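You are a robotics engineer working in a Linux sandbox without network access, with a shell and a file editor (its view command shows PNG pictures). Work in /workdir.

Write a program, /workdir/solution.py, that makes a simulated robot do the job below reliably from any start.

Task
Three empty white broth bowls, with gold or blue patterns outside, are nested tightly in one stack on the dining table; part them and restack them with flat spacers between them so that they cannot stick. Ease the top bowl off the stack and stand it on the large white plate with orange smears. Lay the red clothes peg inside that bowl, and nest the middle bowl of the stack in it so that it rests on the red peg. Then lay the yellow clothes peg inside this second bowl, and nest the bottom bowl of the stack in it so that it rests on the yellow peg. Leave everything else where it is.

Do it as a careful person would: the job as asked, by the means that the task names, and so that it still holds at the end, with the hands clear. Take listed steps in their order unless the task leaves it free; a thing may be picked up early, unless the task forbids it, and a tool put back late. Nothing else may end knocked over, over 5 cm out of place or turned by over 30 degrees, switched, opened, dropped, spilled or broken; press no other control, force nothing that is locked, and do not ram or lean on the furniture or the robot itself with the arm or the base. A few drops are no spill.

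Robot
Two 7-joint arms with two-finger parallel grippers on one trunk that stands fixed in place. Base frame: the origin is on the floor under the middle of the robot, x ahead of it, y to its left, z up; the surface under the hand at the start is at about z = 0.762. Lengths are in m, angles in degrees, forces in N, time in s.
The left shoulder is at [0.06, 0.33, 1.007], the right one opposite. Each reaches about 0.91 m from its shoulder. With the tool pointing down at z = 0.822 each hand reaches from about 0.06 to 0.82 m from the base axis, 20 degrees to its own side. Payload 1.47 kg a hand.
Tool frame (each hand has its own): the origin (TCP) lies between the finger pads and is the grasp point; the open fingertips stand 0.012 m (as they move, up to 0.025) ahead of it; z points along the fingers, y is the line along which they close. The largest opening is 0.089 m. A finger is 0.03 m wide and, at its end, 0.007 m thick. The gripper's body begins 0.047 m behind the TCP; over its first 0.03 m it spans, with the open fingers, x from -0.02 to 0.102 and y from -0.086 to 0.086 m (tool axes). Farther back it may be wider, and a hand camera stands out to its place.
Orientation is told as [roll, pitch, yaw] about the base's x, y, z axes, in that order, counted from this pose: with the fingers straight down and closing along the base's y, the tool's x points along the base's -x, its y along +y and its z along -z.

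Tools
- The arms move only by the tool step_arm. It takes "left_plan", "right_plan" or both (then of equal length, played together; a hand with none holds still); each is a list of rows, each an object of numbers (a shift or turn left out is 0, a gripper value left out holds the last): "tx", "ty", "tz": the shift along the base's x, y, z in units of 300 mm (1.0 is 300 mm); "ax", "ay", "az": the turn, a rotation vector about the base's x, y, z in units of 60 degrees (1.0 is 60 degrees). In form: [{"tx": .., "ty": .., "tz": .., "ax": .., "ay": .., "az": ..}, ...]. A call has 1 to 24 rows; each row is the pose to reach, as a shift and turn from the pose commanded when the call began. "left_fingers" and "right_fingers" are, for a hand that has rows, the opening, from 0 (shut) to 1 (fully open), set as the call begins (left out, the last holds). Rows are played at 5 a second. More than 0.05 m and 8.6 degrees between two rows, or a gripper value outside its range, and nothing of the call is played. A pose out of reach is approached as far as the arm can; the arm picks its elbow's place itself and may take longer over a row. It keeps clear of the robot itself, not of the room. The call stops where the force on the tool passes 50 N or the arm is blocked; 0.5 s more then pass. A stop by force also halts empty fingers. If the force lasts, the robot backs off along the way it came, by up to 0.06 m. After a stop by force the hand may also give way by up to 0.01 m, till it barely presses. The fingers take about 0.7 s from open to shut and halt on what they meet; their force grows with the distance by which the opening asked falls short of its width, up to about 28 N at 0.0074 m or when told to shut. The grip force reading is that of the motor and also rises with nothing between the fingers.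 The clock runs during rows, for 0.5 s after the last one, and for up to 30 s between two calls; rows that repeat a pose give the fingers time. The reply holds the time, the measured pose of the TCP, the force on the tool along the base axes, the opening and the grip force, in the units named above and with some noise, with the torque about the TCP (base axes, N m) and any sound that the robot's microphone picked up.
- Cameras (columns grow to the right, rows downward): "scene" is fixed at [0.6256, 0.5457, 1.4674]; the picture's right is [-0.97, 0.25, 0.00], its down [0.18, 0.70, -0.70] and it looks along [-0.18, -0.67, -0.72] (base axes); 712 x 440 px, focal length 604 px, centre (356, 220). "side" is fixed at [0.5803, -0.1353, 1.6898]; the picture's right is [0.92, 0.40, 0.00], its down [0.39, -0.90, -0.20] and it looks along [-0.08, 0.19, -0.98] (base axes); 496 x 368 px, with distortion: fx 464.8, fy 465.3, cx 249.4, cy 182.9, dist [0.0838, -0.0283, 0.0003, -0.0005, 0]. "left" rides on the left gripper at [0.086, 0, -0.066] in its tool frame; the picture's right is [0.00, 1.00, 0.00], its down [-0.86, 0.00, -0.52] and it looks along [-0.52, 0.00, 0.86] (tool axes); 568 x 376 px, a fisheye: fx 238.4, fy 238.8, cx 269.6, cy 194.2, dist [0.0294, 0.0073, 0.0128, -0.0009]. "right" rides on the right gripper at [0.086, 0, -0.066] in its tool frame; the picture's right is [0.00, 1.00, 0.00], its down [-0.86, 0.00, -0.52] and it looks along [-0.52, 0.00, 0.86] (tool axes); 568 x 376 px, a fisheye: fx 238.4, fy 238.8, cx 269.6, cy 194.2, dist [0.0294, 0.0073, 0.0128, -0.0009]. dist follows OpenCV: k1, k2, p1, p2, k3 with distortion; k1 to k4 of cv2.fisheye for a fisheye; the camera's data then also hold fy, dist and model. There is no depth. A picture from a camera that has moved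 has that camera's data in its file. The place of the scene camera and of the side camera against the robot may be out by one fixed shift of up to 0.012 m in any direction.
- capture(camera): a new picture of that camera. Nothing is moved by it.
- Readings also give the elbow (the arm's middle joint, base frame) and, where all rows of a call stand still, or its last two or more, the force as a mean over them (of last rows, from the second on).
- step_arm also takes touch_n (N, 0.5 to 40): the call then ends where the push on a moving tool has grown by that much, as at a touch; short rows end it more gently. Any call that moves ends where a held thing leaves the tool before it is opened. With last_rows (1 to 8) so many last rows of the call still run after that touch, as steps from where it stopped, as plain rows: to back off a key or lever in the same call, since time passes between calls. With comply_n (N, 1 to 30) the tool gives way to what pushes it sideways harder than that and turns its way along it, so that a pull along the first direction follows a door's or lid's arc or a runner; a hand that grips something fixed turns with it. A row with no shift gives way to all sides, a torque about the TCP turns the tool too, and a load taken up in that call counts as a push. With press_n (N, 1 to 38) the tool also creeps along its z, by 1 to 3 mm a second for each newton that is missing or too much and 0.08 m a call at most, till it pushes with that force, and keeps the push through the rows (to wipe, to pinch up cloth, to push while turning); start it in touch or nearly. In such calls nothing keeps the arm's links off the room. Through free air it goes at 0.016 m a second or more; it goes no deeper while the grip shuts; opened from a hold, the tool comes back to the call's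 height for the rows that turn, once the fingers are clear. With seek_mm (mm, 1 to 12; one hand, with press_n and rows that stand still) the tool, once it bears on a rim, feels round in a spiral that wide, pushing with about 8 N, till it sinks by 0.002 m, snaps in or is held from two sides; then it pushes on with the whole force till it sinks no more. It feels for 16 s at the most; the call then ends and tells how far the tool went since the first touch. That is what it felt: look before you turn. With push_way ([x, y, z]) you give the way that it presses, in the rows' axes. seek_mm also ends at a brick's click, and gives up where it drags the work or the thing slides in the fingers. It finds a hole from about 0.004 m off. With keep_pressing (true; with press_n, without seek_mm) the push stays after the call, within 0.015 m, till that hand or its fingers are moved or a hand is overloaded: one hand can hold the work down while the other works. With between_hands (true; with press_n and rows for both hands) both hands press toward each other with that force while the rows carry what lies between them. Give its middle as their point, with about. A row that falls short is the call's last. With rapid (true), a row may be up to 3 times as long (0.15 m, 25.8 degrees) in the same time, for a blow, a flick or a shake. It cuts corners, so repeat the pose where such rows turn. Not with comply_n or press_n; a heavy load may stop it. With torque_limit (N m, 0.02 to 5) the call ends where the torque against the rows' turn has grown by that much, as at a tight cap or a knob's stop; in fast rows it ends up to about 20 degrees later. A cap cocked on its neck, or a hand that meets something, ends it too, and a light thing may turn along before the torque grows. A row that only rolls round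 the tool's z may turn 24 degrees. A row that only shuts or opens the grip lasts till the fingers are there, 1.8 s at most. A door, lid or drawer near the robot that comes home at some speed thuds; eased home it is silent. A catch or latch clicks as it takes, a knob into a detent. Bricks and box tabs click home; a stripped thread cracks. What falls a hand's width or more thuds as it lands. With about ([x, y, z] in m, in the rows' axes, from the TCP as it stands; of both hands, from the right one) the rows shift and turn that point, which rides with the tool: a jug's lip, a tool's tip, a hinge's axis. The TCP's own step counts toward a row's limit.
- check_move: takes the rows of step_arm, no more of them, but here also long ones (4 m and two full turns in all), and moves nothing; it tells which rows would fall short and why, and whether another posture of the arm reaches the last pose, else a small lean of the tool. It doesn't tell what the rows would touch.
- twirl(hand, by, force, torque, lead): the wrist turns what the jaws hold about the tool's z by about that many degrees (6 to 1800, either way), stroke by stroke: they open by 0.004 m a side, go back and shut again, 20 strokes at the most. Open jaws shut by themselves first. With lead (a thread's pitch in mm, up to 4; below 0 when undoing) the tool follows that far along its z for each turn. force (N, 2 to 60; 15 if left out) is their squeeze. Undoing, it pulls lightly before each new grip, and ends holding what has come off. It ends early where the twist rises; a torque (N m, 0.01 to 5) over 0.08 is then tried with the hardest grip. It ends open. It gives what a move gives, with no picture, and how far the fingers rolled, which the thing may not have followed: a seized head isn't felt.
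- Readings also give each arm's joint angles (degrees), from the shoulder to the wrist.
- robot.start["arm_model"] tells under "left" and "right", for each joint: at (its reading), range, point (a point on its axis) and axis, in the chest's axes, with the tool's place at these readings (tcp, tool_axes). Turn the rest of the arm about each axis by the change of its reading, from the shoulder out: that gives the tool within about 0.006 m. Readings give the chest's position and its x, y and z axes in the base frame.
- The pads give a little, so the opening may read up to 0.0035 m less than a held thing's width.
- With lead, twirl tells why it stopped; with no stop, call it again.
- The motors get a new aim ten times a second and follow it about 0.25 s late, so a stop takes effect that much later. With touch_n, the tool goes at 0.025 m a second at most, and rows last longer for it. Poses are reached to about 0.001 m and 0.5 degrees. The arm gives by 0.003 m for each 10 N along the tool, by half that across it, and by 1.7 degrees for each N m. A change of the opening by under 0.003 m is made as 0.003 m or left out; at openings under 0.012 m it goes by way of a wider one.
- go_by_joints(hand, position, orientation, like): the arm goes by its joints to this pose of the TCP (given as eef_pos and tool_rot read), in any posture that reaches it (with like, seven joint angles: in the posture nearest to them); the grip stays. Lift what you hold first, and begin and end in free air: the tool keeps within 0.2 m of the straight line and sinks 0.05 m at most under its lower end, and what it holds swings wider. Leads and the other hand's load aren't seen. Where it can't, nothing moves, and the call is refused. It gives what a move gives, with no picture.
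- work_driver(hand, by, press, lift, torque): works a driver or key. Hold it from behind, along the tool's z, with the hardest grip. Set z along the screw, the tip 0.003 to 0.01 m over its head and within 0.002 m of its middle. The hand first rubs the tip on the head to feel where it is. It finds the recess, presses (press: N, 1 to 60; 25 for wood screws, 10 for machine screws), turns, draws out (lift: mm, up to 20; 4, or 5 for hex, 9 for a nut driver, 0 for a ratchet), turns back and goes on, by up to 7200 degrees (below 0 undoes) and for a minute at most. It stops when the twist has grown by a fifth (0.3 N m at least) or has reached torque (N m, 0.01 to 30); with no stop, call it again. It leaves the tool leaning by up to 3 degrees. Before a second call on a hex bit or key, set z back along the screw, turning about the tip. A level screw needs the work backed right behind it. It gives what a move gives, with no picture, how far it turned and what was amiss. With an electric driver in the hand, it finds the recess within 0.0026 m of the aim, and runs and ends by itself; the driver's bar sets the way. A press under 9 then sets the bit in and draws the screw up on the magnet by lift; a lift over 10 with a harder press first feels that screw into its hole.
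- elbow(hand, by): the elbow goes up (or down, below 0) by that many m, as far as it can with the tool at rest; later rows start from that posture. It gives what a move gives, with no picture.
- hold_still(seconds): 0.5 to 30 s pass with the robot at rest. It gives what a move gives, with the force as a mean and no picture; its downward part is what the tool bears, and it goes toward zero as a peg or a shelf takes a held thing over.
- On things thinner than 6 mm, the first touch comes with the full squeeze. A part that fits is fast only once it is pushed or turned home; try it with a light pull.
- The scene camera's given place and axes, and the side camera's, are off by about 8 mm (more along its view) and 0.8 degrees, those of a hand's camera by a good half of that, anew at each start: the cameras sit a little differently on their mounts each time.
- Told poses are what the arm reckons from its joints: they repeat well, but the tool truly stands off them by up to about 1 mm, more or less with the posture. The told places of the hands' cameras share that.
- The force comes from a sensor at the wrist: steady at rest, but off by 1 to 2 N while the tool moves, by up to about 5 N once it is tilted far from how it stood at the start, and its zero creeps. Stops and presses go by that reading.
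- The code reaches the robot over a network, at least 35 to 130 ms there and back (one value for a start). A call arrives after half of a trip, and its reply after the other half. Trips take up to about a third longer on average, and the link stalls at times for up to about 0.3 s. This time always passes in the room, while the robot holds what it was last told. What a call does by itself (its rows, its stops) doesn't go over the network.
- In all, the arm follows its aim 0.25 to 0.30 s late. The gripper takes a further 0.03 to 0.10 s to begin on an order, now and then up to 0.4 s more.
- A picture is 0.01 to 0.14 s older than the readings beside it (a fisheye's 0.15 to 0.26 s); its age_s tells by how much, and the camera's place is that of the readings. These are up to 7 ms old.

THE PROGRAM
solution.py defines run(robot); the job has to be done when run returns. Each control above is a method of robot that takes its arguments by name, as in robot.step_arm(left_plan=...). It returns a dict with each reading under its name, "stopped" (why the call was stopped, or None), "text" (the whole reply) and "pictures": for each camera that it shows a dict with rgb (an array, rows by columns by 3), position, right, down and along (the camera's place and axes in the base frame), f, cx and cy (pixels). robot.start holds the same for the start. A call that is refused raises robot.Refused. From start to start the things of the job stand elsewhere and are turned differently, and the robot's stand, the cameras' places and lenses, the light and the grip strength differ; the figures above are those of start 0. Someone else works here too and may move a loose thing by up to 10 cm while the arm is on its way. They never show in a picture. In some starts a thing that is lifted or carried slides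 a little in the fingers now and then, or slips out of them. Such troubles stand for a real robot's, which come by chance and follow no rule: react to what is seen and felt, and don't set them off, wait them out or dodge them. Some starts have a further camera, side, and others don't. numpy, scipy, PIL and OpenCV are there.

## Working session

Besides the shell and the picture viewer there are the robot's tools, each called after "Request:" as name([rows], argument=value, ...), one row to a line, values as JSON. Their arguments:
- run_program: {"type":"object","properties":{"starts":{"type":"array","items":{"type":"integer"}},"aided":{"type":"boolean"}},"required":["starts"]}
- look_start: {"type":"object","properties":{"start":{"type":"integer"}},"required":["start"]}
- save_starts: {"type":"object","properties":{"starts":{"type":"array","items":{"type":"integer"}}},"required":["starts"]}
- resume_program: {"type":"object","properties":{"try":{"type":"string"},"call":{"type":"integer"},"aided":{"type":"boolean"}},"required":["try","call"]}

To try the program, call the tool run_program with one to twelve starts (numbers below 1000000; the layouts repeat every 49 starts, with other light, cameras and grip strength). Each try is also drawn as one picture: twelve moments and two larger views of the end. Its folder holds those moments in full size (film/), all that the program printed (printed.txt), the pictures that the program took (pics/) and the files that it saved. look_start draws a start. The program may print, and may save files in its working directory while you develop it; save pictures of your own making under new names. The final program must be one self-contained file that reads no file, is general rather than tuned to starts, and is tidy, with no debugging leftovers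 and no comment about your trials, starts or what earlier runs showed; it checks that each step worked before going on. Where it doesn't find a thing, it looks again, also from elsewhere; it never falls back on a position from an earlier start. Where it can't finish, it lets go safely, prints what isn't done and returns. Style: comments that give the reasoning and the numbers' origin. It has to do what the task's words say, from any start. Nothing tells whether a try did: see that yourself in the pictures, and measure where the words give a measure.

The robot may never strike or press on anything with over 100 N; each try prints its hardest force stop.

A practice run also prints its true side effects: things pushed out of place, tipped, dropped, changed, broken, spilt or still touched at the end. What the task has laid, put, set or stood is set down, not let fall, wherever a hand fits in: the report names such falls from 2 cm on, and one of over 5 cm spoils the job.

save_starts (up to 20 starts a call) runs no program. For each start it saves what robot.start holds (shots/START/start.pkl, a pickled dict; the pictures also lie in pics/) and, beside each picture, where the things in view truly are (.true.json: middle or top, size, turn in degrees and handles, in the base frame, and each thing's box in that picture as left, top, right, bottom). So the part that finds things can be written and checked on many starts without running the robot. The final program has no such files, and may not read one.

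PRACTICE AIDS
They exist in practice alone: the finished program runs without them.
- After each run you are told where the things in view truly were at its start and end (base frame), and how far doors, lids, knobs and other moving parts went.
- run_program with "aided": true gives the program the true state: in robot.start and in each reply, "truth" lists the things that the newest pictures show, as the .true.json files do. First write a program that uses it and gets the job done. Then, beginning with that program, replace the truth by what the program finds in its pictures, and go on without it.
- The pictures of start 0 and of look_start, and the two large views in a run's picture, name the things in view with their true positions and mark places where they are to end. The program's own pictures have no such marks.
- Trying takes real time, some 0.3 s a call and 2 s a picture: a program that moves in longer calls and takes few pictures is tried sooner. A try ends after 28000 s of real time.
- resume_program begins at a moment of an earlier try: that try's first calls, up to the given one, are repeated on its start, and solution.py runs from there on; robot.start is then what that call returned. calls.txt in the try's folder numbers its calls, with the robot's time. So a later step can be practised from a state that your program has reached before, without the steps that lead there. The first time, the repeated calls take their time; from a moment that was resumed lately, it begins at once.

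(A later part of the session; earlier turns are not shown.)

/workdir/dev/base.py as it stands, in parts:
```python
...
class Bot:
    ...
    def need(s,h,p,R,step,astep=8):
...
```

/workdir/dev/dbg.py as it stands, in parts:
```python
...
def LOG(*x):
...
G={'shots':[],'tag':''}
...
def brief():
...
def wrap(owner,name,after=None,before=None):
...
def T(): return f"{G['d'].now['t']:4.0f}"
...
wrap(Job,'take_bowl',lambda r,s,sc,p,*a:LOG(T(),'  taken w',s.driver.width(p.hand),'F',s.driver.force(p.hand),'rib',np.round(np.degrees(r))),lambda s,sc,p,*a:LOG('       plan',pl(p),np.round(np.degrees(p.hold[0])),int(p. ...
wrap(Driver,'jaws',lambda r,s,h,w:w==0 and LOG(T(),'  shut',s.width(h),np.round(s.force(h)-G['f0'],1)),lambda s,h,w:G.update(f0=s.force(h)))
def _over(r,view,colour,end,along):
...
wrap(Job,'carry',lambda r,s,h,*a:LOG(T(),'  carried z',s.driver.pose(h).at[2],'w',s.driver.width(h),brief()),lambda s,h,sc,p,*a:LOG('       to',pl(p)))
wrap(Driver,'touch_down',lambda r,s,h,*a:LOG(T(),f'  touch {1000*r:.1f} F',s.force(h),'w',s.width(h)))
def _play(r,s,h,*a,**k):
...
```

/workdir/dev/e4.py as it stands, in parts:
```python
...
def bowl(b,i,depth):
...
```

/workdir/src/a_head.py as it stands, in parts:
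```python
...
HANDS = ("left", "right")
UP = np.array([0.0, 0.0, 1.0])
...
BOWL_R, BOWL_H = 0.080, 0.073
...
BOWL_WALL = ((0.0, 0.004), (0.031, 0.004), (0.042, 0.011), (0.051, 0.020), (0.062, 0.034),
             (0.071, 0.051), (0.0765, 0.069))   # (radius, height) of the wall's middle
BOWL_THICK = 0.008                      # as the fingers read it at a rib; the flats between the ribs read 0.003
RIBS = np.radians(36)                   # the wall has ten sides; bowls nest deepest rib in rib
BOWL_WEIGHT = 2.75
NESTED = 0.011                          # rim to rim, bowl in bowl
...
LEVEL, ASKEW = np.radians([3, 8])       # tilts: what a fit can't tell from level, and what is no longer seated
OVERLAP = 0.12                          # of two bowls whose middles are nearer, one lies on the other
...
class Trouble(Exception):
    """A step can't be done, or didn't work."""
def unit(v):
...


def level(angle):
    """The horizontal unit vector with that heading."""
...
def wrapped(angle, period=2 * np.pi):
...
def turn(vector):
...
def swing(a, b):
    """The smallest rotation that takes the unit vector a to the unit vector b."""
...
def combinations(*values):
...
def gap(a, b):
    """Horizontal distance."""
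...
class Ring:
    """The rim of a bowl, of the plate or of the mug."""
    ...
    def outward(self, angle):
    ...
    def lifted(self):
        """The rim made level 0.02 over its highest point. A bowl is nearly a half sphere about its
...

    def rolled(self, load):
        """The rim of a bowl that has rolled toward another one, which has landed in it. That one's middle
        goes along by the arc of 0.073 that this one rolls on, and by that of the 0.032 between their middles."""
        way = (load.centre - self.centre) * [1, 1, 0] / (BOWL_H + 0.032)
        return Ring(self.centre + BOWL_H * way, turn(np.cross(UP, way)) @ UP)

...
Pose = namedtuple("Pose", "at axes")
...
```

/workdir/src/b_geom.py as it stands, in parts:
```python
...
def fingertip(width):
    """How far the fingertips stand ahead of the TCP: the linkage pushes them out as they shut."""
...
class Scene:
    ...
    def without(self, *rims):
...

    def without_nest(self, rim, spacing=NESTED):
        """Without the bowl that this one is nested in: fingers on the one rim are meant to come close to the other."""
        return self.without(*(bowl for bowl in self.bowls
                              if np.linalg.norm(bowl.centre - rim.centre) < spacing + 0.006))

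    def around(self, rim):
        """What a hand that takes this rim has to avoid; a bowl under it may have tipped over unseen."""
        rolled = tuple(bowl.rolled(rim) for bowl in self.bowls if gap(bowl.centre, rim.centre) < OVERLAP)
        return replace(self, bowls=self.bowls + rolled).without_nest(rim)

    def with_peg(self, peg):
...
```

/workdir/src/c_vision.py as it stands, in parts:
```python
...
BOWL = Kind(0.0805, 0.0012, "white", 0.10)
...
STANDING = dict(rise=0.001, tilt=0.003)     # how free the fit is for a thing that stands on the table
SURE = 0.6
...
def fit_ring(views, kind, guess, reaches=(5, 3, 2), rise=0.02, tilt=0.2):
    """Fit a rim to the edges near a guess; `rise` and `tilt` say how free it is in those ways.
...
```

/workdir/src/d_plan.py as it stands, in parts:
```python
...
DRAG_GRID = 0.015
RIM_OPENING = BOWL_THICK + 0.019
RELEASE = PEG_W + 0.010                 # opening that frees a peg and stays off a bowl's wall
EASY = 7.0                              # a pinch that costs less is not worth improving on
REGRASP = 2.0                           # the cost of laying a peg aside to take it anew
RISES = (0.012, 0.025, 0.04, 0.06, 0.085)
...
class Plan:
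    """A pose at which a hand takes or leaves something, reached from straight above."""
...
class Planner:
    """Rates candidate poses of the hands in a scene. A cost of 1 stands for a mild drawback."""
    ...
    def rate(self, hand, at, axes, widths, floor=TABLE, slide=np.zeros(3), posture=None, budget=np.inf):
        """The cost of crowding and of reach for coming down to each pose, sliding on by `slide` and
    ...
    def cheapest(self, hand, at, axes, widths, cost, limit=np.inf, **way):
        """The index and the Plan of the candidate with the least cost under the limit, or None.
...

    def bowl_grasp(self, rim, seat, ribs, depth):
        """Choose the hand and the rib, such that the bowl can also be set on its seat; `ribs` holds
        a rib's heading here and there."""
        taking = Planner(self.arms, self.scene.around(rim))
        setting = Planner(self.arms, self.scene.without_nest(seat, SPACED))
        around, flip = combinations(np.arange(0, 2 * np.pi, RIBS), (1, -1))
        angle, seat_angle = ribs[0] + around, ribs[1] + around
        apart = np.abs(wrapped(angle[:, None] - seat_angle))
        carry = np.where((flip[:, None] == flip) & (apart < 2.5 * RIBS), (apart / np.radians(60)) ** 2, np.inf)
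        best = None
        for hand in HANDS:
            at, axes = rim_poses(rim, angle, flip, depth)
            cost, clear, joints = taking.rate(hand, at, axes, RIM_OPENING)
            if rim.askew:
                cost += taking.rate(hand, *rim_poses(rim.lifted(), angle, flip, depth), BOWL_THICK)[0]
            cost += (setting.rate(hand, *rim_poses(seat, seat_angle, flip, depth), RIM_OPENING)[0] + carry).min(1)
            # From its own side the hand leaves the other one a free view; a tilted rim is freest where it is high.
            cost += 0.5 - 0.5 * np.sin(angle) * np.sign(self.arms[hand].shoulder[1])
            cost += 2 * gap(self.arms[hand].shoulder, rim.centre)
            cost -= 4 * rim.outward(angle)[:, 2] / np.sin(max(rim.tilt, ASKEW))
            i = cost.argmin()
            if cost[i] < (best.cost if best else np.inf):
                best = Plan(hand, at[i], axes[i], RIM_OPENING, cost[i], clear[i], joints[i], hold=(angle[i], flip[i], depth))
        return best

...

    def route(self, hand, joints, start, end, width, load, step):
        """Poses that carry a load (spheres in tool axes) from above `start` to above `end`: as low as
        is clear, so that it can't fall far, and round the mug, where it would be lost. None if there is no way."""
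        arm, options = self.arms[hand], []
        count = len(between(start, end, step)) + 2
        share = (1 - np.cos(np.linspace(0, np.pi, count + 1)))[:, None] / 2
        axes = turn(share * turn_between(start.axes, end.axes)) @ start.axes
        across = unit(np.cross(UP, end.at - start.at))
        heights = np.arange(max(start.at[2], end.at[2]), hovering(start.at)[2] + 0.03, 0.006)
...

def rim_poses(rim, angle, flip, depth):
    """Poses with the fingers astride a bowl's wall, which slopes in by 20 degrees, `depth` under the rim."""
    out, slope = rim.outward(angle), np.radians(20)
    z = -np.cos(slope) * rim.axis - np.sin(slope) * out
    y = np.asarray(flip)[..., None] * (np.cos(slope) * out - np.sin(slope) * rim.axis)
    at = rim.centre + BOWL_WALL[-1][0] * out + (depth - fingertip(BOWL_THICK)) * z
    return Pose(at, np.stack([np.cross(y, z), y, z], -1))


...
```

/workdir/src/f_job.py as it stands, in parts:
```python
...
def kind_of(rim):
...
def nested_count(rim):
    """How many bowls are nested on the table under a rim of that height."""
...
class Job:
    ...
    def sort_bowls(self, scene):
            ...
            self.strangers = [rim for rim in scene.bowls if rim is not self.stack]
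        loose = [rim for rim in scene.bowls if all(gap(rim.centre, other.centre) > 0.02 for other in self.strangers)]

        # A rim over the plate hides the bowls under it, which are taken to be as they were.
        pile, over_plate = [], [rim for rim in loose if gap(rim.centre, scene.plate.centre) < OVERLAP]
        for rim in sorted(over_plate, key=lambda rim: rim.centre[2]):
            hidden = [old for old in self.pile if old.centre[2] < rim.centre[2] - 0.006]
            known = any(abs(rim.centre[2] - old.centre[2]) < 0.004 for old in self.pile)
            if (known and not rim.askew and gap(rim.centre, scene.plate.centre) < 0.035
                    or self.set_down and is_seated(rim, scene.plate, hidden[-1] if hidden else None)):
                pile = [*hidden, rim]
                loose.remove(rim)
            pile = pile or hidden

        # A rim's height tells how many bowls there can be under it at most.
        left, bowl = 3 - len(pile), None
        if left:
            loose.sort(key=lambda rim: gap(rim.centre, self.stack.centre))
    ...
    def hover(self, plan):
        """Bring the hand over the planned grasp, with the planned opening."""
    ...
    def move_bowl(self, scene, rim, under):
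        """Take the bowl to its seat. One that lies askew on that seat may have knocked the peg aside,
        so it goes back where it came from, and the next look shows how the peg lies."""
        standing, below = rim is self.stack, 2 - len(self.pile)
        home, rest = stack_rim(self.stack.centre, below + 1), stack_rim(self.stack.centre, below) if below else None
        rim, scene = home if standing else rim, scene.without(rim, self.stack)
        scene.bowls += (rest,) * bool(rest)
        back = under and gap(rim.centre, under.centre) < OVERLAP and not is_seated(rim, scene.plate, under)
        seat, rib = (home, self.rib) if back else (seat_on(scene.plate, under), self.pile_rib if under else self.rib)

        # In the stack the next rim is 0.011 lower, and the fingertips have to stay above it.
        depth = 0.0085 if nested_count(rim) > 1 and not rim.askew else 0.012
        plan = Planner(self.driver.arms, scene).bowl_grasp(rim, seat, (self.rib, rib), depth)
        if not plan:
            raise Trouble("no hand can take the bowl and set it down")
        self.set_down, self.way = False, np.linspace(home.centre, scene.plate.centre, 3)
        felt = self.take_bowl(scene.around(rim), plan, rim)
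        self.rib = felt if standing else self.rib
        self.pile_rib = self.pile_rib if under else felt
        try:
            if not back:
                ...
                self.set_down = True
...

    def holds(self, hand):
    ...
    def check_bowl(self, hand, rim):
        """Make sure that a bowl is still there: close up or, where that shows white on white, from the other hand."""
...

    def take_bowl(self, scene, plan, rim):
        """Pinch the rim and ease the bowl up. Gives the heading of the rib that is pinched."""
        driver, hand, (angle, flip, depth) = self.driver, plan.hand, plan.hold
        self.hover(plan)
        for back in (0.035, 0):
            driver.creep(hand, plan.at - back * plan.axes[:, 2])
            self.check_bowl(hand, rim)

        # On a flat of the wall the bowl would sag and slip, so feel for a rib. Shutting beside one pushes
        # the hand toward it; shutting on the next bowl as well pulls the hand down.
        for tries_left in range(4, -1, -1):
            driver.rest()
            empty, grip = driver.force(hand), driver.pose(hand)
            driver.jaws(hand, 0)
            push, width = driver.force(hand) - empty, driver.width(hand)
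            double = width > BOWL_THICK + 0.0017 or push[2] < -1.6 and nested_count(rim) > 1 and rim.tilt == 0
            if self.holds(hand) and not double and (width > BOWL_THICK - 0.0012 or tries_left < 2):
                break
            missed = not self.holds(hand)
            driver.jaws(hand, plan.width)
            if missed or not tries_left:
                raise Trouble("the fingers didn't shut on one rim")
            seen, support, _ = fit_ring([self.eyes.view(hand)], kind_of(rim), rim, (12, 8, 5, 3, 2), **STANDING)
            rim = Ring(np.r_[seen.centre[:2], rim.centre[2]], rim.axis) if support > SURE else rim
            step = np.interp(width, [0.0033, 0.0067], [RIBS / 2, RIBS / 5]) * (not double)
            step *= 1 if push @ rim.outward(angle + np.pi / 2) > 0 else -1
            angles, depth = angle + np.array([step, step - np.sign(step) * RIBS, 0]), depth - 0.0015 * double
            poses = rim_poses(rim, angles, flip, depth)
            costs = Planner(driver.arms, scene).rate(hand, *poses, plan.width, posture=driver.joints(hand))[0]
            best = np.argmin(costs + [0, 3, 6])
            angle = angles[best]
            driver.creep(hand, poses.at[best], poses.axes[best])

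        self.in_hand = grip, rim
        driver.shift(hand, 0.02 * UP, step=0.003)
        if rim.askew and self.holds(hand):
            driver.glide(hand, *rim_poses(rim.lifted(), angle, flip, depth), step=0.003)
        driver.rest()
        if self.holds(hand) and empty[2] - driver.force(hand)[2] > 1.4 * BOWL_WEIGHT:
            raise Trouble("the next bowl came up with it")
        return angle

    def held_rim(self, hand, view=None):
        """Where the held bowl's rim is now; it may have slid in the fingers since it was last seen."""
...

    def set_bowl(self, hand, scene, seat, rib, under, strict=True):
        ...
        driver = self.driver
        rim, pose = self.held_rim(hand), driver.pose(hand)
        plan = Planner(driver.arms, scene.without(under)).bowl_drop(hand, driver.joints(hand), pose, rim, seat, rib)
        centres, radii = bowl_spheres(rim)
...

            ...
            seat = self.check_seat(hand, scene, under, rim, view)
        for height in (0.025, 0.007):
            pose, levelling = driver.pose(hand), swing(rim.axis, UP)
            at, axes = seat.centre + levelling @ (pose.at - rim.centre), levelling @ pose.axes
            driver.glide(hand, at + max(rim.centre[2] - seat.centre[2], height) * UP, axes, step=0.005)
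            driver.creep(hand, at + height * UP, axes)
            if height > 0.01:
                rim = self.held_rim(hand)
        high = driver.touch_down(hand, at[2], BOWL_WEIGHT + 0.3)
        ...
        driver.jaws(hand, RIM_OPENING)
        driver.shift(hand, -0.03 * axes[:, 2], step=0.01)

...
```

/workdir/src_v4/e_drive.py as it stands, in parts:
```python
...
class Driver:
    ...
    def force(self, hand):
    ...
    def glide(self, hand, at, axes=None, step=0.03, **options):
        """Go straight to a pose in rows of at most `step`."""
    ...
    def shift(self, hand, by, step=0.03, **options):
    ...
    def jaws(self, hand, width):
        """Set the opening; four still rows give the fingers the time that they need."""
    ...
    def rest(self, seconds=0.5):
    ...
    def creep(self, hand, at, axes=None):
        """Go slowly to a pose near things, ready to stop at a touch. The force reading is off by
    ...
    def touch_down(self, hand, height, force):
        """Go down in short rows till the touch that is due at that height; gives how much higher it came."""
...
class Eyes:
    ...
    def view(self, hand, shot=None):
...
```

```bash
cd /workdir && rm -rf src_v4 && cp -r src src_v4 && python - <<'E'
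def sub(path,old,new):
    s=open(path).read(); assert s.count(old)==1,(path,old[:50],s.count(old)); open(path,'w').write(s.replace(old,new))
sub('src/a_head.py','''    def rolled(self, load):''','''    def tipped(self, angle, tilt):
        """A rim with this middle that is high on the side with that heading."""
        return Ring(self.centre, np.cos(tilt) * UP - np.sin(tilt) * level(angle))

    def rolled(self, load):''')
sub('src/b_geom.py','''    def without_nest(self, rim, spacing=NESTED):
        """Without the bowl that this one is nested in: fingers on the one rim are meant to come close to the other."""
        return self.without(*(bowl for bowl in self.bowls
                              if np.linalg.norm(bowl.centre - rim.centre) < spacing + 0.006))

    def around(self, rim):
        """What a hand that takes this rim has to avoid; a bowl under it may have tipped over unseen."""
        rolled = tuple(bowl.rolled(rim) for bowl in self.bowls if gap(bowl.centre, rim.centre) < OVERLAP)
        return replace(self, bowls=self.bowls + rolled).without_nest(rim)
''','''    def nest_of(self, rim):
        """The rim of the bowl that this one is nested in, or None."""
        return next((bowl for bowl in self.bowls if gap(bowl.centre, rim.centre) < 0.02), None)

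    def room_under(self, rim):
        nest = self.nest_of(rim)
        return rim.centre[2] - nest.centre[2] if nest else np.inf

    def around(self, rim):
        """What a hand that takes this rim has to avoid; a bowl that it has landed on may have tipped over unseen."""
        rolled = tuple(bowl.rolled(rim) for bowl in self.bowls if 0.02 < gap(bowl.centre, rim.centre) < OVERLAP)
        return replace(self, bowls=self.bowls + rolled)
''')
s=open('src/d_plan.py').read()
a=s.index('    def bowl_grasp('); b=s.index('    def route(')
s=s[:a]+'''    def bowl_grasp(self, rim, seat, ribs):
        """Choose the hand, the rib and the depth of the first pinch, such that the bowl can also be set
        on its seat; `ribs` holds a rib's heading here and there."""
        scene, nest = self.scene.around(rim), self.scene.nest_of(rim)
        around, flip = combinations(np.arange(0, 2 * np.pi, RIBS), (1, -1))
        angle, seat_angle = ribs[0] + around, ribs[1] + around
        apart = np.abs(wrapped(angle[:, None] - seat_angle))
        carry = np.where((flip[:, None] == flip) & (apart < 2.5 * RIBS), (apart / np.radians(60)) ** 2, np.inf)

        # Fingers on one rim are meant to come close to the rim that it nests in.
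        direct, taking = Planner(self.arms, scene), Planner(self.arms, scene.without(nest))
        setting = Planner(self.arms, self.scene.without(self.scene.nest_of(seat)))
        seat_poses = rim_poses(seat, seat_angle, flip, DEEP, tipping(DEEP, self.scene.room_under(seat)))
        deep_poses = rim_poses(Ring(rim.centre), angle, flip, DEEP, tipping(DEEP, scene.room_under(rim)))
        best = None
        for hand in HANDS:
            onward = (setting.rate(hand, *seat_poses, RIM_OPENING)[0] + carry).min(1)
            onward += taking.rate(hand, *rim_poses(rim.lifted(), angle, flip, DEEP), BOWL_THICK)[0]
            # From its own side the hand leaves the other one a free view; a tilted rim is freest where it is high.
            onward += 0.5 - 0.5 * np.sin(angle) * np.sign(self.arms[hand].shoulder[1])
            onward += 2 * gap(self.arms[hand].shoulder, rim.centre)
            onward -= 4 * rim.outward(angle)[:, 2] / np.sin(max(rim.tilt, ASKEW))
            regrip = taking.rate(hand, *deep_poses, RIM_OPENING)[0] if nest else 0
            for planner, depth, extra in ((direct, DEEP, 0), (taking, SHALLOW, 4 + regrip)):
                at, axes = rim_poses(rim, angle, flip, depth)
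                cost, clear, joints = planner.rate(hand, at, axes, RIM_OPENING)
                cost += onward + extra
                i = cost.argmin()
                if cost[i] < (best.cost if best else np.inf):
                    best = Plan(hand, at[i], axes[i], RIM_OPENING, cost[i], clear[i], joints[i],
                                hold=(angle[i], flip[i], depth))
        return best

    def bowl_drop(self, hand, joints, pose, rim, seat, rib):
        """Choose the pose that sets the held bowl on its seat, however it now hangs in the fingers,
        with the rib that is held in line with the given one."""
        attitude = settling(rim, pose, self.scene.room_under(seat))
        out = attitude @ (pose.at - rim.centre)
        turning = wrapped(rib - np.arctan2(out[1], out[0]), RIBS) + RIBS * np.arange(-2, 3)
        rotations = turn(np.outer(turning, UP)) @ attitude
        at, axes = seat.centre + rotations @ (pose.at - rim.centre), rotations @ pose.axes
        planner = Planner(self.arms, self.scene.without(self.scene.nest_of(seat)))
        found = planner.cheapest(hand, at, axes, RIM_OPENING, (turning / np.radians(60)) ** 2, posture=joints)
        return found and found[1]

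'''+s[b:]
open('src/d_plan.py','w').write(s)
sub('src/d_plan.py','''def rim_poses(rim, angle, flip, depth):
    """Poses with the fingers astride a bowl's wall, which slopes in by 20 degrees, `depth` under the rim."""
    out, slope = rim.outward(angle), np.radians(20)
    z = -np.cos(slope) * rim.axis - np.sin(slope) * out
    y = np.asarray(flip)[..., None] * (np.cos(slope) * out - np.sin(slope) * rim.axis)
    at = rim.centre + BOWL_WALL[-1][0] * out + (depth - fingertip(BOWL_THICK)) * z
    return Pose(at, np.stack([np.cross(y, z), y, z], -1))
''','''def rim_poses(rim, angle, flip, depth, tilt=0.0):
    """Poses with the fingers astride a bowl's wall, which slopes in by 20 degrees, `depth` under the rim.
    With a tilt, the bowl is taken to be tipped by that much, the pinched side up."""
    out, slope = rim.outward(angle), np.radians(20) - tilt
    z = -np.cos(slope) * rim.axis - np.sin(slope) * out
    y = np.asarray(flip)[..., None] * (np.cos(slope) * out - np.sin(slope) * rim.axis)
    edge = rim.centre + BOWL_WALL[-1][0] * (np.cos(tilt) * out + np.sin(tilt) * rim.axis)
    return Pose(edge + (depth - fingertip(BOWL_THICK)) * z, np.stack([np.cross(y, z), y, z], -1))


def tipping(depth, room):
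    """The tilt at which fingertips that deep under a bowl's rim stay 0.004 over another rim, `room` lower."""
    return np.arcsin(np.clip((depth + 0.004 - room) / BOWL_R, 0, 0.4))


def settling(rim, pose, room):
    """The rotation that readies a held bowl for setting down: level, or tipped as little as the fingertips need."""
    levelling = swing(rim.axis, UP)
    tip = levelling @ (pose.at + fingertip(BOWL_THICK) * pose.axes[:, 2] - rim.centre)
    return turn(tipping(-tip[2] / np.cos(np.radians(20)), room) * unit(np.cross(tip, UP))) @ levelling
''')
sub('src/d_plan.py','''RIM_OPENING = BOWL_THICK + 0.019
''','''RIM_OPENING = BOWL_THICK + 0.019
SHALLOW = 0.0085                        # a pinch that stays over the next rim of the stack; the bowl can pry it open
DEEP = 0.028                            # a pinch across the bend in the wall, 0.023 under the rim, which holds firmly
''')
s=open('src/f_job.py').read()
a=s.index('        # In the stack the next rim is 0.011 lower'); b=s.index('        if not plan:\n            raise Trouble("no hand can take the bowl')
s=s[:a]+'''        plan = Planner(self.driver.arms, scene).bowl_grasp(rim, seat, (self.rib, rib))
'''+s[b:]
a=s.index('    def take_bowl('); b=s.index('    def held_rim(')
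s=s[:a]+'''    def take_bowl(self, scene, plan, rim):
        """Pinch the rim and ease the bowl up. Gives the heading of the rib that is pinched."""
        driver, hand, nest = self.driver, plan.hand, scene.nest_of(rim)
        self.hover(plan)
        for at in (plan.at - (plan.hold[2] + 0.025) * plan.axes[:, 2], plan.at):
            driver.creep(hand, at)
            self.check_bowl(hand, rim)
        rim, (angle, flip, depth), empty = self.pinch_rib(scene.without(nest), plan, rim)
        self.lift_bowl(hand, rim, empty)

        # A nested bowl offers only its very edge. Set back tipped, it stays so, and can be taken by its wall.
        if nest and depth < 2 * SHALLOW:
            tipped = rim.tipped(angle, tipping(DEEP, scene.room_under(rim)))
            at, axes = rim_poses(tipped, angle, flip, depth)
            driver.glide(hand, at + 0.014 * UP, axes, step=0.005)
            high = driver.touch_down(hand, at[2], BOWL_WEIGHT + 0.3)
            if np.isfinite(high):
                rim, depth = Ring(tipped.centre + max(high, 0) * UP, tipped.axis), DEEP
                driver.jaws(hand, plan.width)
                driver.creep(hand, *rim_poses(rim, angle, flip, depth))
                driver.jaws(hand, 0)
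                self.lift_bowl(hand, rim, empty)
        if rim.askew:
            driver.glide(hand, *rim_poses(rim.lifted(), angle, flip, depth), step=0.005)
        return angle

    def pinch_rib(self, scene, plan, rim):
        """On a flat of the wall the bowl would sag and slip, so feel for a rib. Shutting beside one pushes
        the hand toward it; shutting on the next bowl as well pulls the hand down.
        Gives the rim as it now stands, the hold, and the force that the empty hand read."""
        driver, hand, (angle, flip, depth) = self.driver, plan.hand, plan.hold
        for tries_left in range(4, -1, -1):
            driver.rest()
            empty = driver.force(hand)
            driver.jaws(hand, 0)
            push, width = driver.force(hand) - empty, driver.width(hand)
            double = width > BOWL_THICK + 0.0017 or push[2] < -1.6 and nested_count(rim) > 1 and rim.tilt == 0
            if self.holds(hand) and not double and (width > BOWL_THICK - 0.0012 or tries_left < 2):
                return rim, (angle, flip, depth), empty
            missed = not self.holds(hand)
            driver.jaws(hand, plan.width)
            if missed or not tries_left:
                raise Trouble("the fingers didn't shut on one rim")
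            seen, support, _ = fit_ring([self.eyes.view(hand)], kind_of(rim), rim, (12, 8, 5, 3, 2), **STANDING)
            rim = Ring(np.r_[seen.centre[:2], rim.centre[2]], rim.axis) if support > SURE else rim
            step = np.interp(width, [0.0033, 0.0067], [RIBS / 2, RIBS / 5]) * (not double)
            step *= 1 if push @ rim.outward(angle + np.pi / 2) > 0 else -1
            angles, depth = angle + np.array([step, step - np.sign(step) * RIBS, 0]), depth - 0.0015 * double
            poses = rim_poses(rim, angles, flip, depth)
            costs = Planner(driver.arms, scene).rate(hand, *poses, plan.width, posture=driver.joints(hand))[0]
            best = np.argmin(costs + [0, 3, 6])
            angle = angles[best]
            driver.creep(hand, poses.at[best], poses.axes[best])

    def lift_bowl(self, hand, rim, empty):
        """Ease the pinched bowl out of its nest, and weigh what has come up."""
        driver = self.driver
        self.in_hand = driver.pose(hand), rim
        driver.shift(hand, 0.02 * UP, step=0.003)
        driver.rest()
        if not self.holds(hand):
            raise Trouble("the bowl slipped out of the fingers")
        if empty[2] - driver.force(hand)[2] > 1.4 * BOWL_WEIGHT:
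            raise Trouble("the next bowl came up with it")

'''+s[b:]
open('src/f_job.py','w').write(s)
sub('src/f_job.py',"plan = Planner(driver.arms, scene.without(under)).bowl_drop(","plan = Planner(driver.arms, scene).bowl_drop(")
sub('src/f_job.py','''        rim, pose = self.held_rim(hand), driver.pose(hand)
''','''        rim, pose, room = self.held_rim(hand), driver.pose(hand), scene.room_under(seat)
''')
sub('src/f_job.py','''        for height in (0.025, 0.007):
            pose, levelling = driver.pose(hand), swing(rim.axis, UP)
            at, axes = seat.centre + levelling @ (pose.at - rim.centre), levelling @ pose.axes
''','''        for height in (0.025, 0.010):
            pose = driver.pose(hand)
            attitude = settling(rim, pose, room)
            at, axes = seat.centre + attitude @ (pose.at - rim.centre), attitude @ pose.axes
''')
sub('src/f_job.py',"            if height > 0.01:\n","            if height > 0.02:\n")
sub('src/f_job.py',"driver.shift(hand, -0.03 * axes[:, 2], step=0.01)","driver.shift(hand, -0.045 * axes[:, 2], step=0.01)")
sub('src/f_job.py','''            if (known and not rim.askew and gap(rim.centre, scene.plate.centre) < 0.035
''','''            if (known and rim.tilt < (ASKEW if hidden else LEVEL) and gap(rim.centre, scene.plate.centre) < 0.045
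''')
sub('dev/dbg.py',"wrap(Driver,'touch_down',lambda r,s,h,*a:LOG(T(),f'  touch {1000*r:.1f} F',s.force(h),'w',s.width(h)))","wrap(Driver,'touch_down',lambda r,s,h,*a:LOG(T(),f'  touch {1000*r:.1f} F',s.force(h),'w',s.width(h),brief() if a[1]>2.5 else ''))")
sub('dev/dbg.py',"LOG(T(),'  shut',s.width(h),np.round(s.force(h)-G['f0'],1))","LOG(T(),'  shut',s.width(h),np.round(s.force(h)-G['f0'],1),brief())")
E
python dev/build.py dbg; grep -n "without_nest" src/*.py
```

```text
1948 lines
```

Request:
run_program(starts=[17,6], aided=true)

```text
start 17: the program ran to its end; ended at 488 s after 296 calls; force stops 0; side effects: none; picture: runs/025_start17/film.png
truly, at the start (base frame, m): broth bowl middle [0.54, -0.12, 0.821], turned -90.0 degrees; plate middle [0.56, 0.105, 0.771], turned -90.0 degrees; clothes peg middle [0.786, 0.252, 0.766], turned 162.0 degrees; broth bowl middle [0.54, -0.12, 0.81], turned -90.0 degrees; clothes peg middle [0.424, 0.057, 0.766], turned 143.0 degrees; broth bowl middle [0.54, -0.12, 0.798], turned -90.0 degrees; remote power button middle [0.536, -0.28, 0.781], slid to -0.0 (shut 0.0, open 0.002); remote channel button middle [0.555, -0.316, 0.781], slid to -0.0 (shut 0.0, open 0.002); remote control middle [0.565, -0.335, 0.77], turned 28.0 degrees; remote number one button middle [0.57, -0.348, 0.781], slid to -0.0 (shut 0.0, open 0.002); mug middle [0.703, 0.207, 0.815], turned -80.0 degrees; remote number two button middle [0.58, -0.367, 0.781], slid to -0.0 (shut 0.0, open 0.002); saucer middle [0.685, -0.035, 0.771], turned -90.0 degrees; remote number three button middle [0.589, -0.386, 0.781], slid to -0.0 (shut 0.0, open 0.002); teaspoon middle [0.73, -0.119, 0.765], turned -20.0 degrees
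truly, at the end (base frame, m): broth bowl middle [0.562, 0.104, 0.802], turned -89.0 degrees; plate middle [0.56, 0.105, 0.771], turned -90.0 degrees; clothes peg middle [0.563, 0.101, 0.782], turned -161.0 degrees; broth bowl middle [0.563, 0.102, 0.823], turned -92.0 degrees; clothes peg middle [0.562, 0.104, 0.803], turned 172.0 degrees; broth bowl middle [0.562, 0.099, 0.848], turned -90.0 degrees; remote number one button middle [0.57, -0.348, 0.781], slid to -0.0 (shut 0.0, open 0.002); remote channel button middle [0.555, -0.316, 0.781], slid to -0.0 (shut 0.0, open 0.002); remote number two button middle [0.58, -0.367, 0.781], slid to -0.0 (shut 0.0, open 0.002); remote number three button middle [0.589, -0.386, 0.781], slid to -0.0 (shut 0.0, open 0.002); remote power button middle [0.536, -0.28, 0.781], slid to -0.0 (shut 0.0, open 0.002); remote control middle [0.565, -0.335, 0.77], turned 28.0 degrees; mug middle [0.703, 0.207, 0.815], turned -80.0 degrees
truly, parts that move: remote power button slides from 0 (shut) to 2 (open) mm: -0 at the start, -0 to -0 on the way, -0 at the end; remote channel button slides from 0 (shut) to 2 (open) mm: -0 at the start, -0 to -0 on the way, -0 at the end; remote number one button slides from 0 (shut) to 2 (open) mm: -0 at the start, -0 to -0 on the way, -0 at the end; remote number two button slides from 0 (shut) to 2 (open) mm: -0 at the start, -0 to -0 on the way, -0 at the end; remote number three button slides from 0 (shut) to 2 (open) mm: -0 at the start, -0 to -0 on the way, -0 at the end
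Done: the three bowls stand on the plate with a peg between each pair.

start 6: the program ran to its end; ended at 507 s after 305 calls; force stops 0; side effects: none; picture: runs/025_start6/film.png
truly, at the start (base frame, m): broth bowl middle [0.59, -0.12, 0.821], turned -90.0 degrees; plate middle [0.61, 0.105, 0.771], turned -90.0 degrees; clothes peg middle [0.75, 0.1, 0.766], turned -90.0 degrees; broth bowl middle [0.59, -0.12, 0.81], turned -90.0 degrees; clothes peg middle [0.486, -0.023, 0.766], turned 0.0 degrees; broth bowl middle [0.59, -0.12, 0.798], turned -90.0 degrees; remote power button middle [0.586, -0.28, 0.781], slid to -0.0 (shut 0.0, open 0.002); remote channel button middle [0.605, -0.316, 0.781], slid to -0.0 (shut 0.0, open 0.002); remote control middle [0.615, -0.335, 0.77], turned 28.0 degrees; remote number one button middle [0.62, -0.348, 0.781], slid to -0.0 (shut 0.0, open 0.002); remote number two button middle [0.63, -0.367, 0.781], slid to -0.0 (shut 0.0, open 0.002); remote number three button middle [0.639, -0.386, 0.781], slid to -0.0 (shut 0.0, open 0.002); mug middle [0.753, 0.207, 0.815], turned -80.0 degrees; saucer middle [0.735, -0.035, 0.771], turned -90.0 degrees; teaspoon middle [0.78, -0.119, 0.765], turned -20.0 degrees
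truly, at the end (base frame, m): broth bowl middle [0.611, 0.104, 0.802], turned -92.0 degrees; plate middle [0.61, 0.105, 0.771], turned -90.0 degrees; clothes peg middle [0.614, 0.102, 0.782], turned -92.0 degrees; broth bowl middle [0.613, 0.106, 0.823], turned -90.0 degrees; clothes peg middle [0.611, 0.106, 0.803], turned -61.0 degrees; broth bowl middle [0.61, 0.102, 0.844], turned -92.0 degrees; remote channel button middle [0.605, -0.316, 0.781], slid to -0.0 (shut 0.0, open 0.002); remote number one button middle [0.62, -0.348, 0.781], slid to -0.0 (shut 0.0, open 0.002); remote power button middle [0.586, -0.28, 0.781], slid to -0.0 (shut 0.0, open 0.002); remote number two button middle [0.63, -0.367, 0.781], slid to -0.0 (shut 0.0, open 0.002); remote number three button middle [0.639, -0.386, 0.781], slid to -0.0 (shut 0.0, open 0.002); remote control middle [0.615, -0.335, 0.77], turned 28.0 degrees; mug middle [0.753, 0.207, 0.815], turned -80.0 degrees
truly, parts that move: remote power button slides from 0 (shut) to 2 (open) mm: -0 at the start, -0 to -0 on the way, -0 at the end; remote channel button slides from 0 (shut) to 2 (open) mm: -0 at the start, -0 to -0 on the way, -0 at the end; remote number one button slides from 0 (shut) to 2 (open) mm: -0 at the start, -0 to -0 on the way, -0 at the end; remote number two button slides from 0 (shut) to 2 (open) mm: -0 at the start, -0 to -0 on the way, -0 at the end; remote number three button slides from 0 (shut) to 2 (open) mm: -0 at the start, -0 to -0 on the way, -0 at the end
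While trying to nest the middle bowl on the red peg: the load slipped out of the fingers.
Done: the three bowls stand on the plate with a peg between each pair.
```

```bash
cd /workdir; cat > dev/bl.sh <<'E'
#!/bin/bash
# bowl-related lines of a log
sed 's/ P\[.*//; s/ L\[.*//; s/stopped in //; s/; the commanded[^]]*\]//; s/plate e[^ ]* mug [^ ]* [0-9]*//' $1/log.txt | awk '/MOVE PEG/{p=1} /SCENE|MOVE BOWL|END/{p=0} !p || /TROUBLE/' | grep -v -E "^ +(red|yellow)" | cut -c1-${2:-170}
E
chmod +x dev/bl.sh; dev/bl.sh runs/025_start17
```

```text
  28 SCENE #0+6 e[-0.4,-0.9,-0.6]t0.6/0  | B[540,-120,821]t0y-90 B[540,-120,810]t0y-90 B[540,-120,798]t0y-90
  28 MOVE BOWL step 0
       plan r c5.1 cl24 lean20 w27 at[588,-187,872] -54.0 1 0.0085
  46   fit #6 e[-2.4,0.5,-0.6]t0.4/0 s0.86 v0.70
  49   fit #7 e[-3.2,-0.3,-0.1]t0.1/0 s0.79 v0.68
  52   shut 0.0076 [ 0.4 -0.1 -0.1] B[540,-120,821]t0y-90 B[540,-120,810]t0y-90 B[540,-120,798]t0y-90
  58   touch 2.6 F [ 1.4 -1.2 -1.8] w 0.0076 B[544,-127,827]t13y-91 B[540,-119,810]t1y-90 B[540,-120,799]t1y-90
  63   shut 0.0092 [ 2.5 -0.3  1.3] B[540,-121,822]t5y-89 B[539,-119,810]t1y-88 B[539,-119,799]t0y-88
  67   taken w 0.0076 F [ 0.6 -0.1 -2.8] rib -54.0
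  68   fit #8 e[4.8,-5.9,19.4]t3.0/0 s0.41 v0.57
  68   fit #8 e[-1.8,0.2,0.1]t0.7/0 s0.95 v0.61
       to r c0.0 cl24 lean19 w27 at[608,39,851]
  74   carried z 0.9455 w 0.0076 B[561,105,898]t0y-90 B[538,-118,810]t1y-86 B[538,-118,798]t0y-86
  76   fit #9 e[-2.0,0.9,-0.2]t0.5/0 s0.96 v0.62
  77   fit #10 e[-0.2,-0.4,0.4]t0.1/0 s1.00 v1.32
  82   fit #11 e[-2.2,1.1,0.0]t0.3/1 s1.00 v0.63
  87   touch -0.7 F [-0.1  0.2 -2.2] w 0.0076 B[562,104,803]t1y-90 B[538,-118,810]t1y-86 B[538,-118,798]t0y-86
 116 SCENE #12+6 e[-0.3,-0.4,-0.7]t0.7/1 e[-0.3,0.5,-0.1]t0.1/0  | B[562,104,802]t0y-90 B[538,-118,810]t1y-86 B[538,-118,798]t0y-86
 180 SCENE #18+6 e[-0.5,-0.3,-0.8]t0.9/1 e[-0.4,0.5,-0.3]t0.2/0  | B[562,104,802]t0y-90 B[538,-118,810]t1y-86 B[538,-118,798]t0y-86
 251 SCENE #26+6 e[-0.4,-0.3,-0.8]t0.9/1 e[-0.1,0.3,-0.6]t0.7/0  | B[562,104,802]t0y-89 B[538,-118,810]t1y-86 B[538,-118,798]t0y-86
 251 MOVE BOWL step 2
       plan r c5.0 cl24 lean20 w27 at[537,-200,861] 270.0 1 0.0085
 269   fit #32 e[-1.4,1.3,-1.0]t0.1/1 s0.83 v0.71
 272   fit #33 e[-1.3,0.7,-0.4]t0.0/1 s0.92 v0.68
 275   shut 0.0067 [1.1 0.6 0.4] B[562,104,802]t0y-89 B[535,-118,810]t1y-84 B[535,-117,799]t1y-83
 277   fit #34 e[-1.1,0.8,-0.4]t0.3/0 s0.93 v0.68
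 281   shut 0.0076 [0.6 0.  0.1] B[562,104,802]t0y-89 B[536,-117,810]t0y-84 B[536,-117,798]t0y-84
 288   touch 2.2 F [ 0.8 -0.4 -1.6] w 0.0076 B[562,104,802]t0y-89 B[536,-124,815]t13y-84 B[535,-114,798]t0y-84
 293   shut 0.0084 [0.2 0.1 0. ] B[562,104,802]t0y-89 B[536,-124,815]t13y-84 B[535,-114,798]t0y-84
 298   taken w 0.0081 F [ 0.3  0.6 -2.2] rib 277.0
 299   fit #35 e[-1.6,-0.4,-0.2]t0.9/1 s0.93 v0.58
       to r c0.0 cl24 lean13 w27 at[562,28,866]
 304   carried z 0.9293 w 0.0076 B[562,104,802]t0y-89 B[564,102,884]t6y-93 B[535,-114,798]t0y-83
 306   fit #36 e[-1.1,-0.0,0.3]t5.1/6 s1.00 v0.58
 307   fit #37 e[-0.5,0.5,0.5]t0.6/0 s0.85 v0.96
 311   fit #38 e[-1.4,0.2,0.4]t4.6/5 s1.00 v0.58
 315   touch 1.6 F [ 0.4  0.1 -1.7] w 0.0076 B[562,104,802]t0y-89 B[564,102,827]t4y-93 B[535,-114,798]t0y-83
 345 SCENE #39+6 e[-0.9,-0.4,0.1]t0.4/0 e[-0.7,0.4,-0.3]t5.4/6  | B[562,104,802]t0y-89 B[563,102,823]t6y-93 B[535,-114,798]t0y-83
 414 SCENE #47+6 e[-0.6,0.2,-0.6]t5.6/6 e[-1.0,-0.4,-0.0]t0.3/0  | B[562,104,802]t0y-89 B[563,102,823]t6y-92 B[535,-114,798]t0y-83
 414 MOVE BOWL step 4
       plan r c1.1 cl24 lean20 w27 at[544,-189,832] 277.0 1 0.028
 431   fit #53 e[-1.9,1.8,-0.1]t0.4/0 s0.94 v0.70
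 435   fit #54 e[-1.7,0.7,0.7]t0.4/0 s0.92 v0.64
 438   shut 0.0084 [0.8 0.5 0.7] B[562,104,802]t0y-89 B[563,102,823]t6y-92 B[534,-114,799]t0y-83
 441   taken w 0.0084 F [-0.3  0.3 -2.5] rib 277.0
 442   fit #55 e[-1.5,-0.3,0.1]t0.4/1 s0.96 v0.57
       to r c0.0 cl24 lean13 w27 at[562,30,887]
 449   carried z 0.9589 w 0.0084 B[562,104,802]t0y-89 B[563,102,823]t6y-92 B[562,101,916]t8y-91
 450   fit #56 e[-0.8,0.0,0.8]t7.2/8 s1.00 v0.57
 451   fit #57 e[-0.7,0.2,-0.3]t5.6/6 s0.91 v0.93
 456   fit #58 e[-0.6,0.2,1.0]t7.5/8 s0.96 v0.57
 460   touch 5.4 F [-0.2  0.5 -1.6] w 0.0084 B[562,104,802]t0y-89 B[562,102,823]t6y-92 B[563,100,850]t8y-91
 488 SCENE #59+6 e[-0.2,0.2,-1.1]t6.8/7  | B[562,104,802]t0y-89 B[563,102,823]t6y-92 B[562,99,848]t7y-90
 488 END 642s real B[562,104,802]t0y-89 B[563,102,823]t6y-92 B[562,99,848]t7y-90
```

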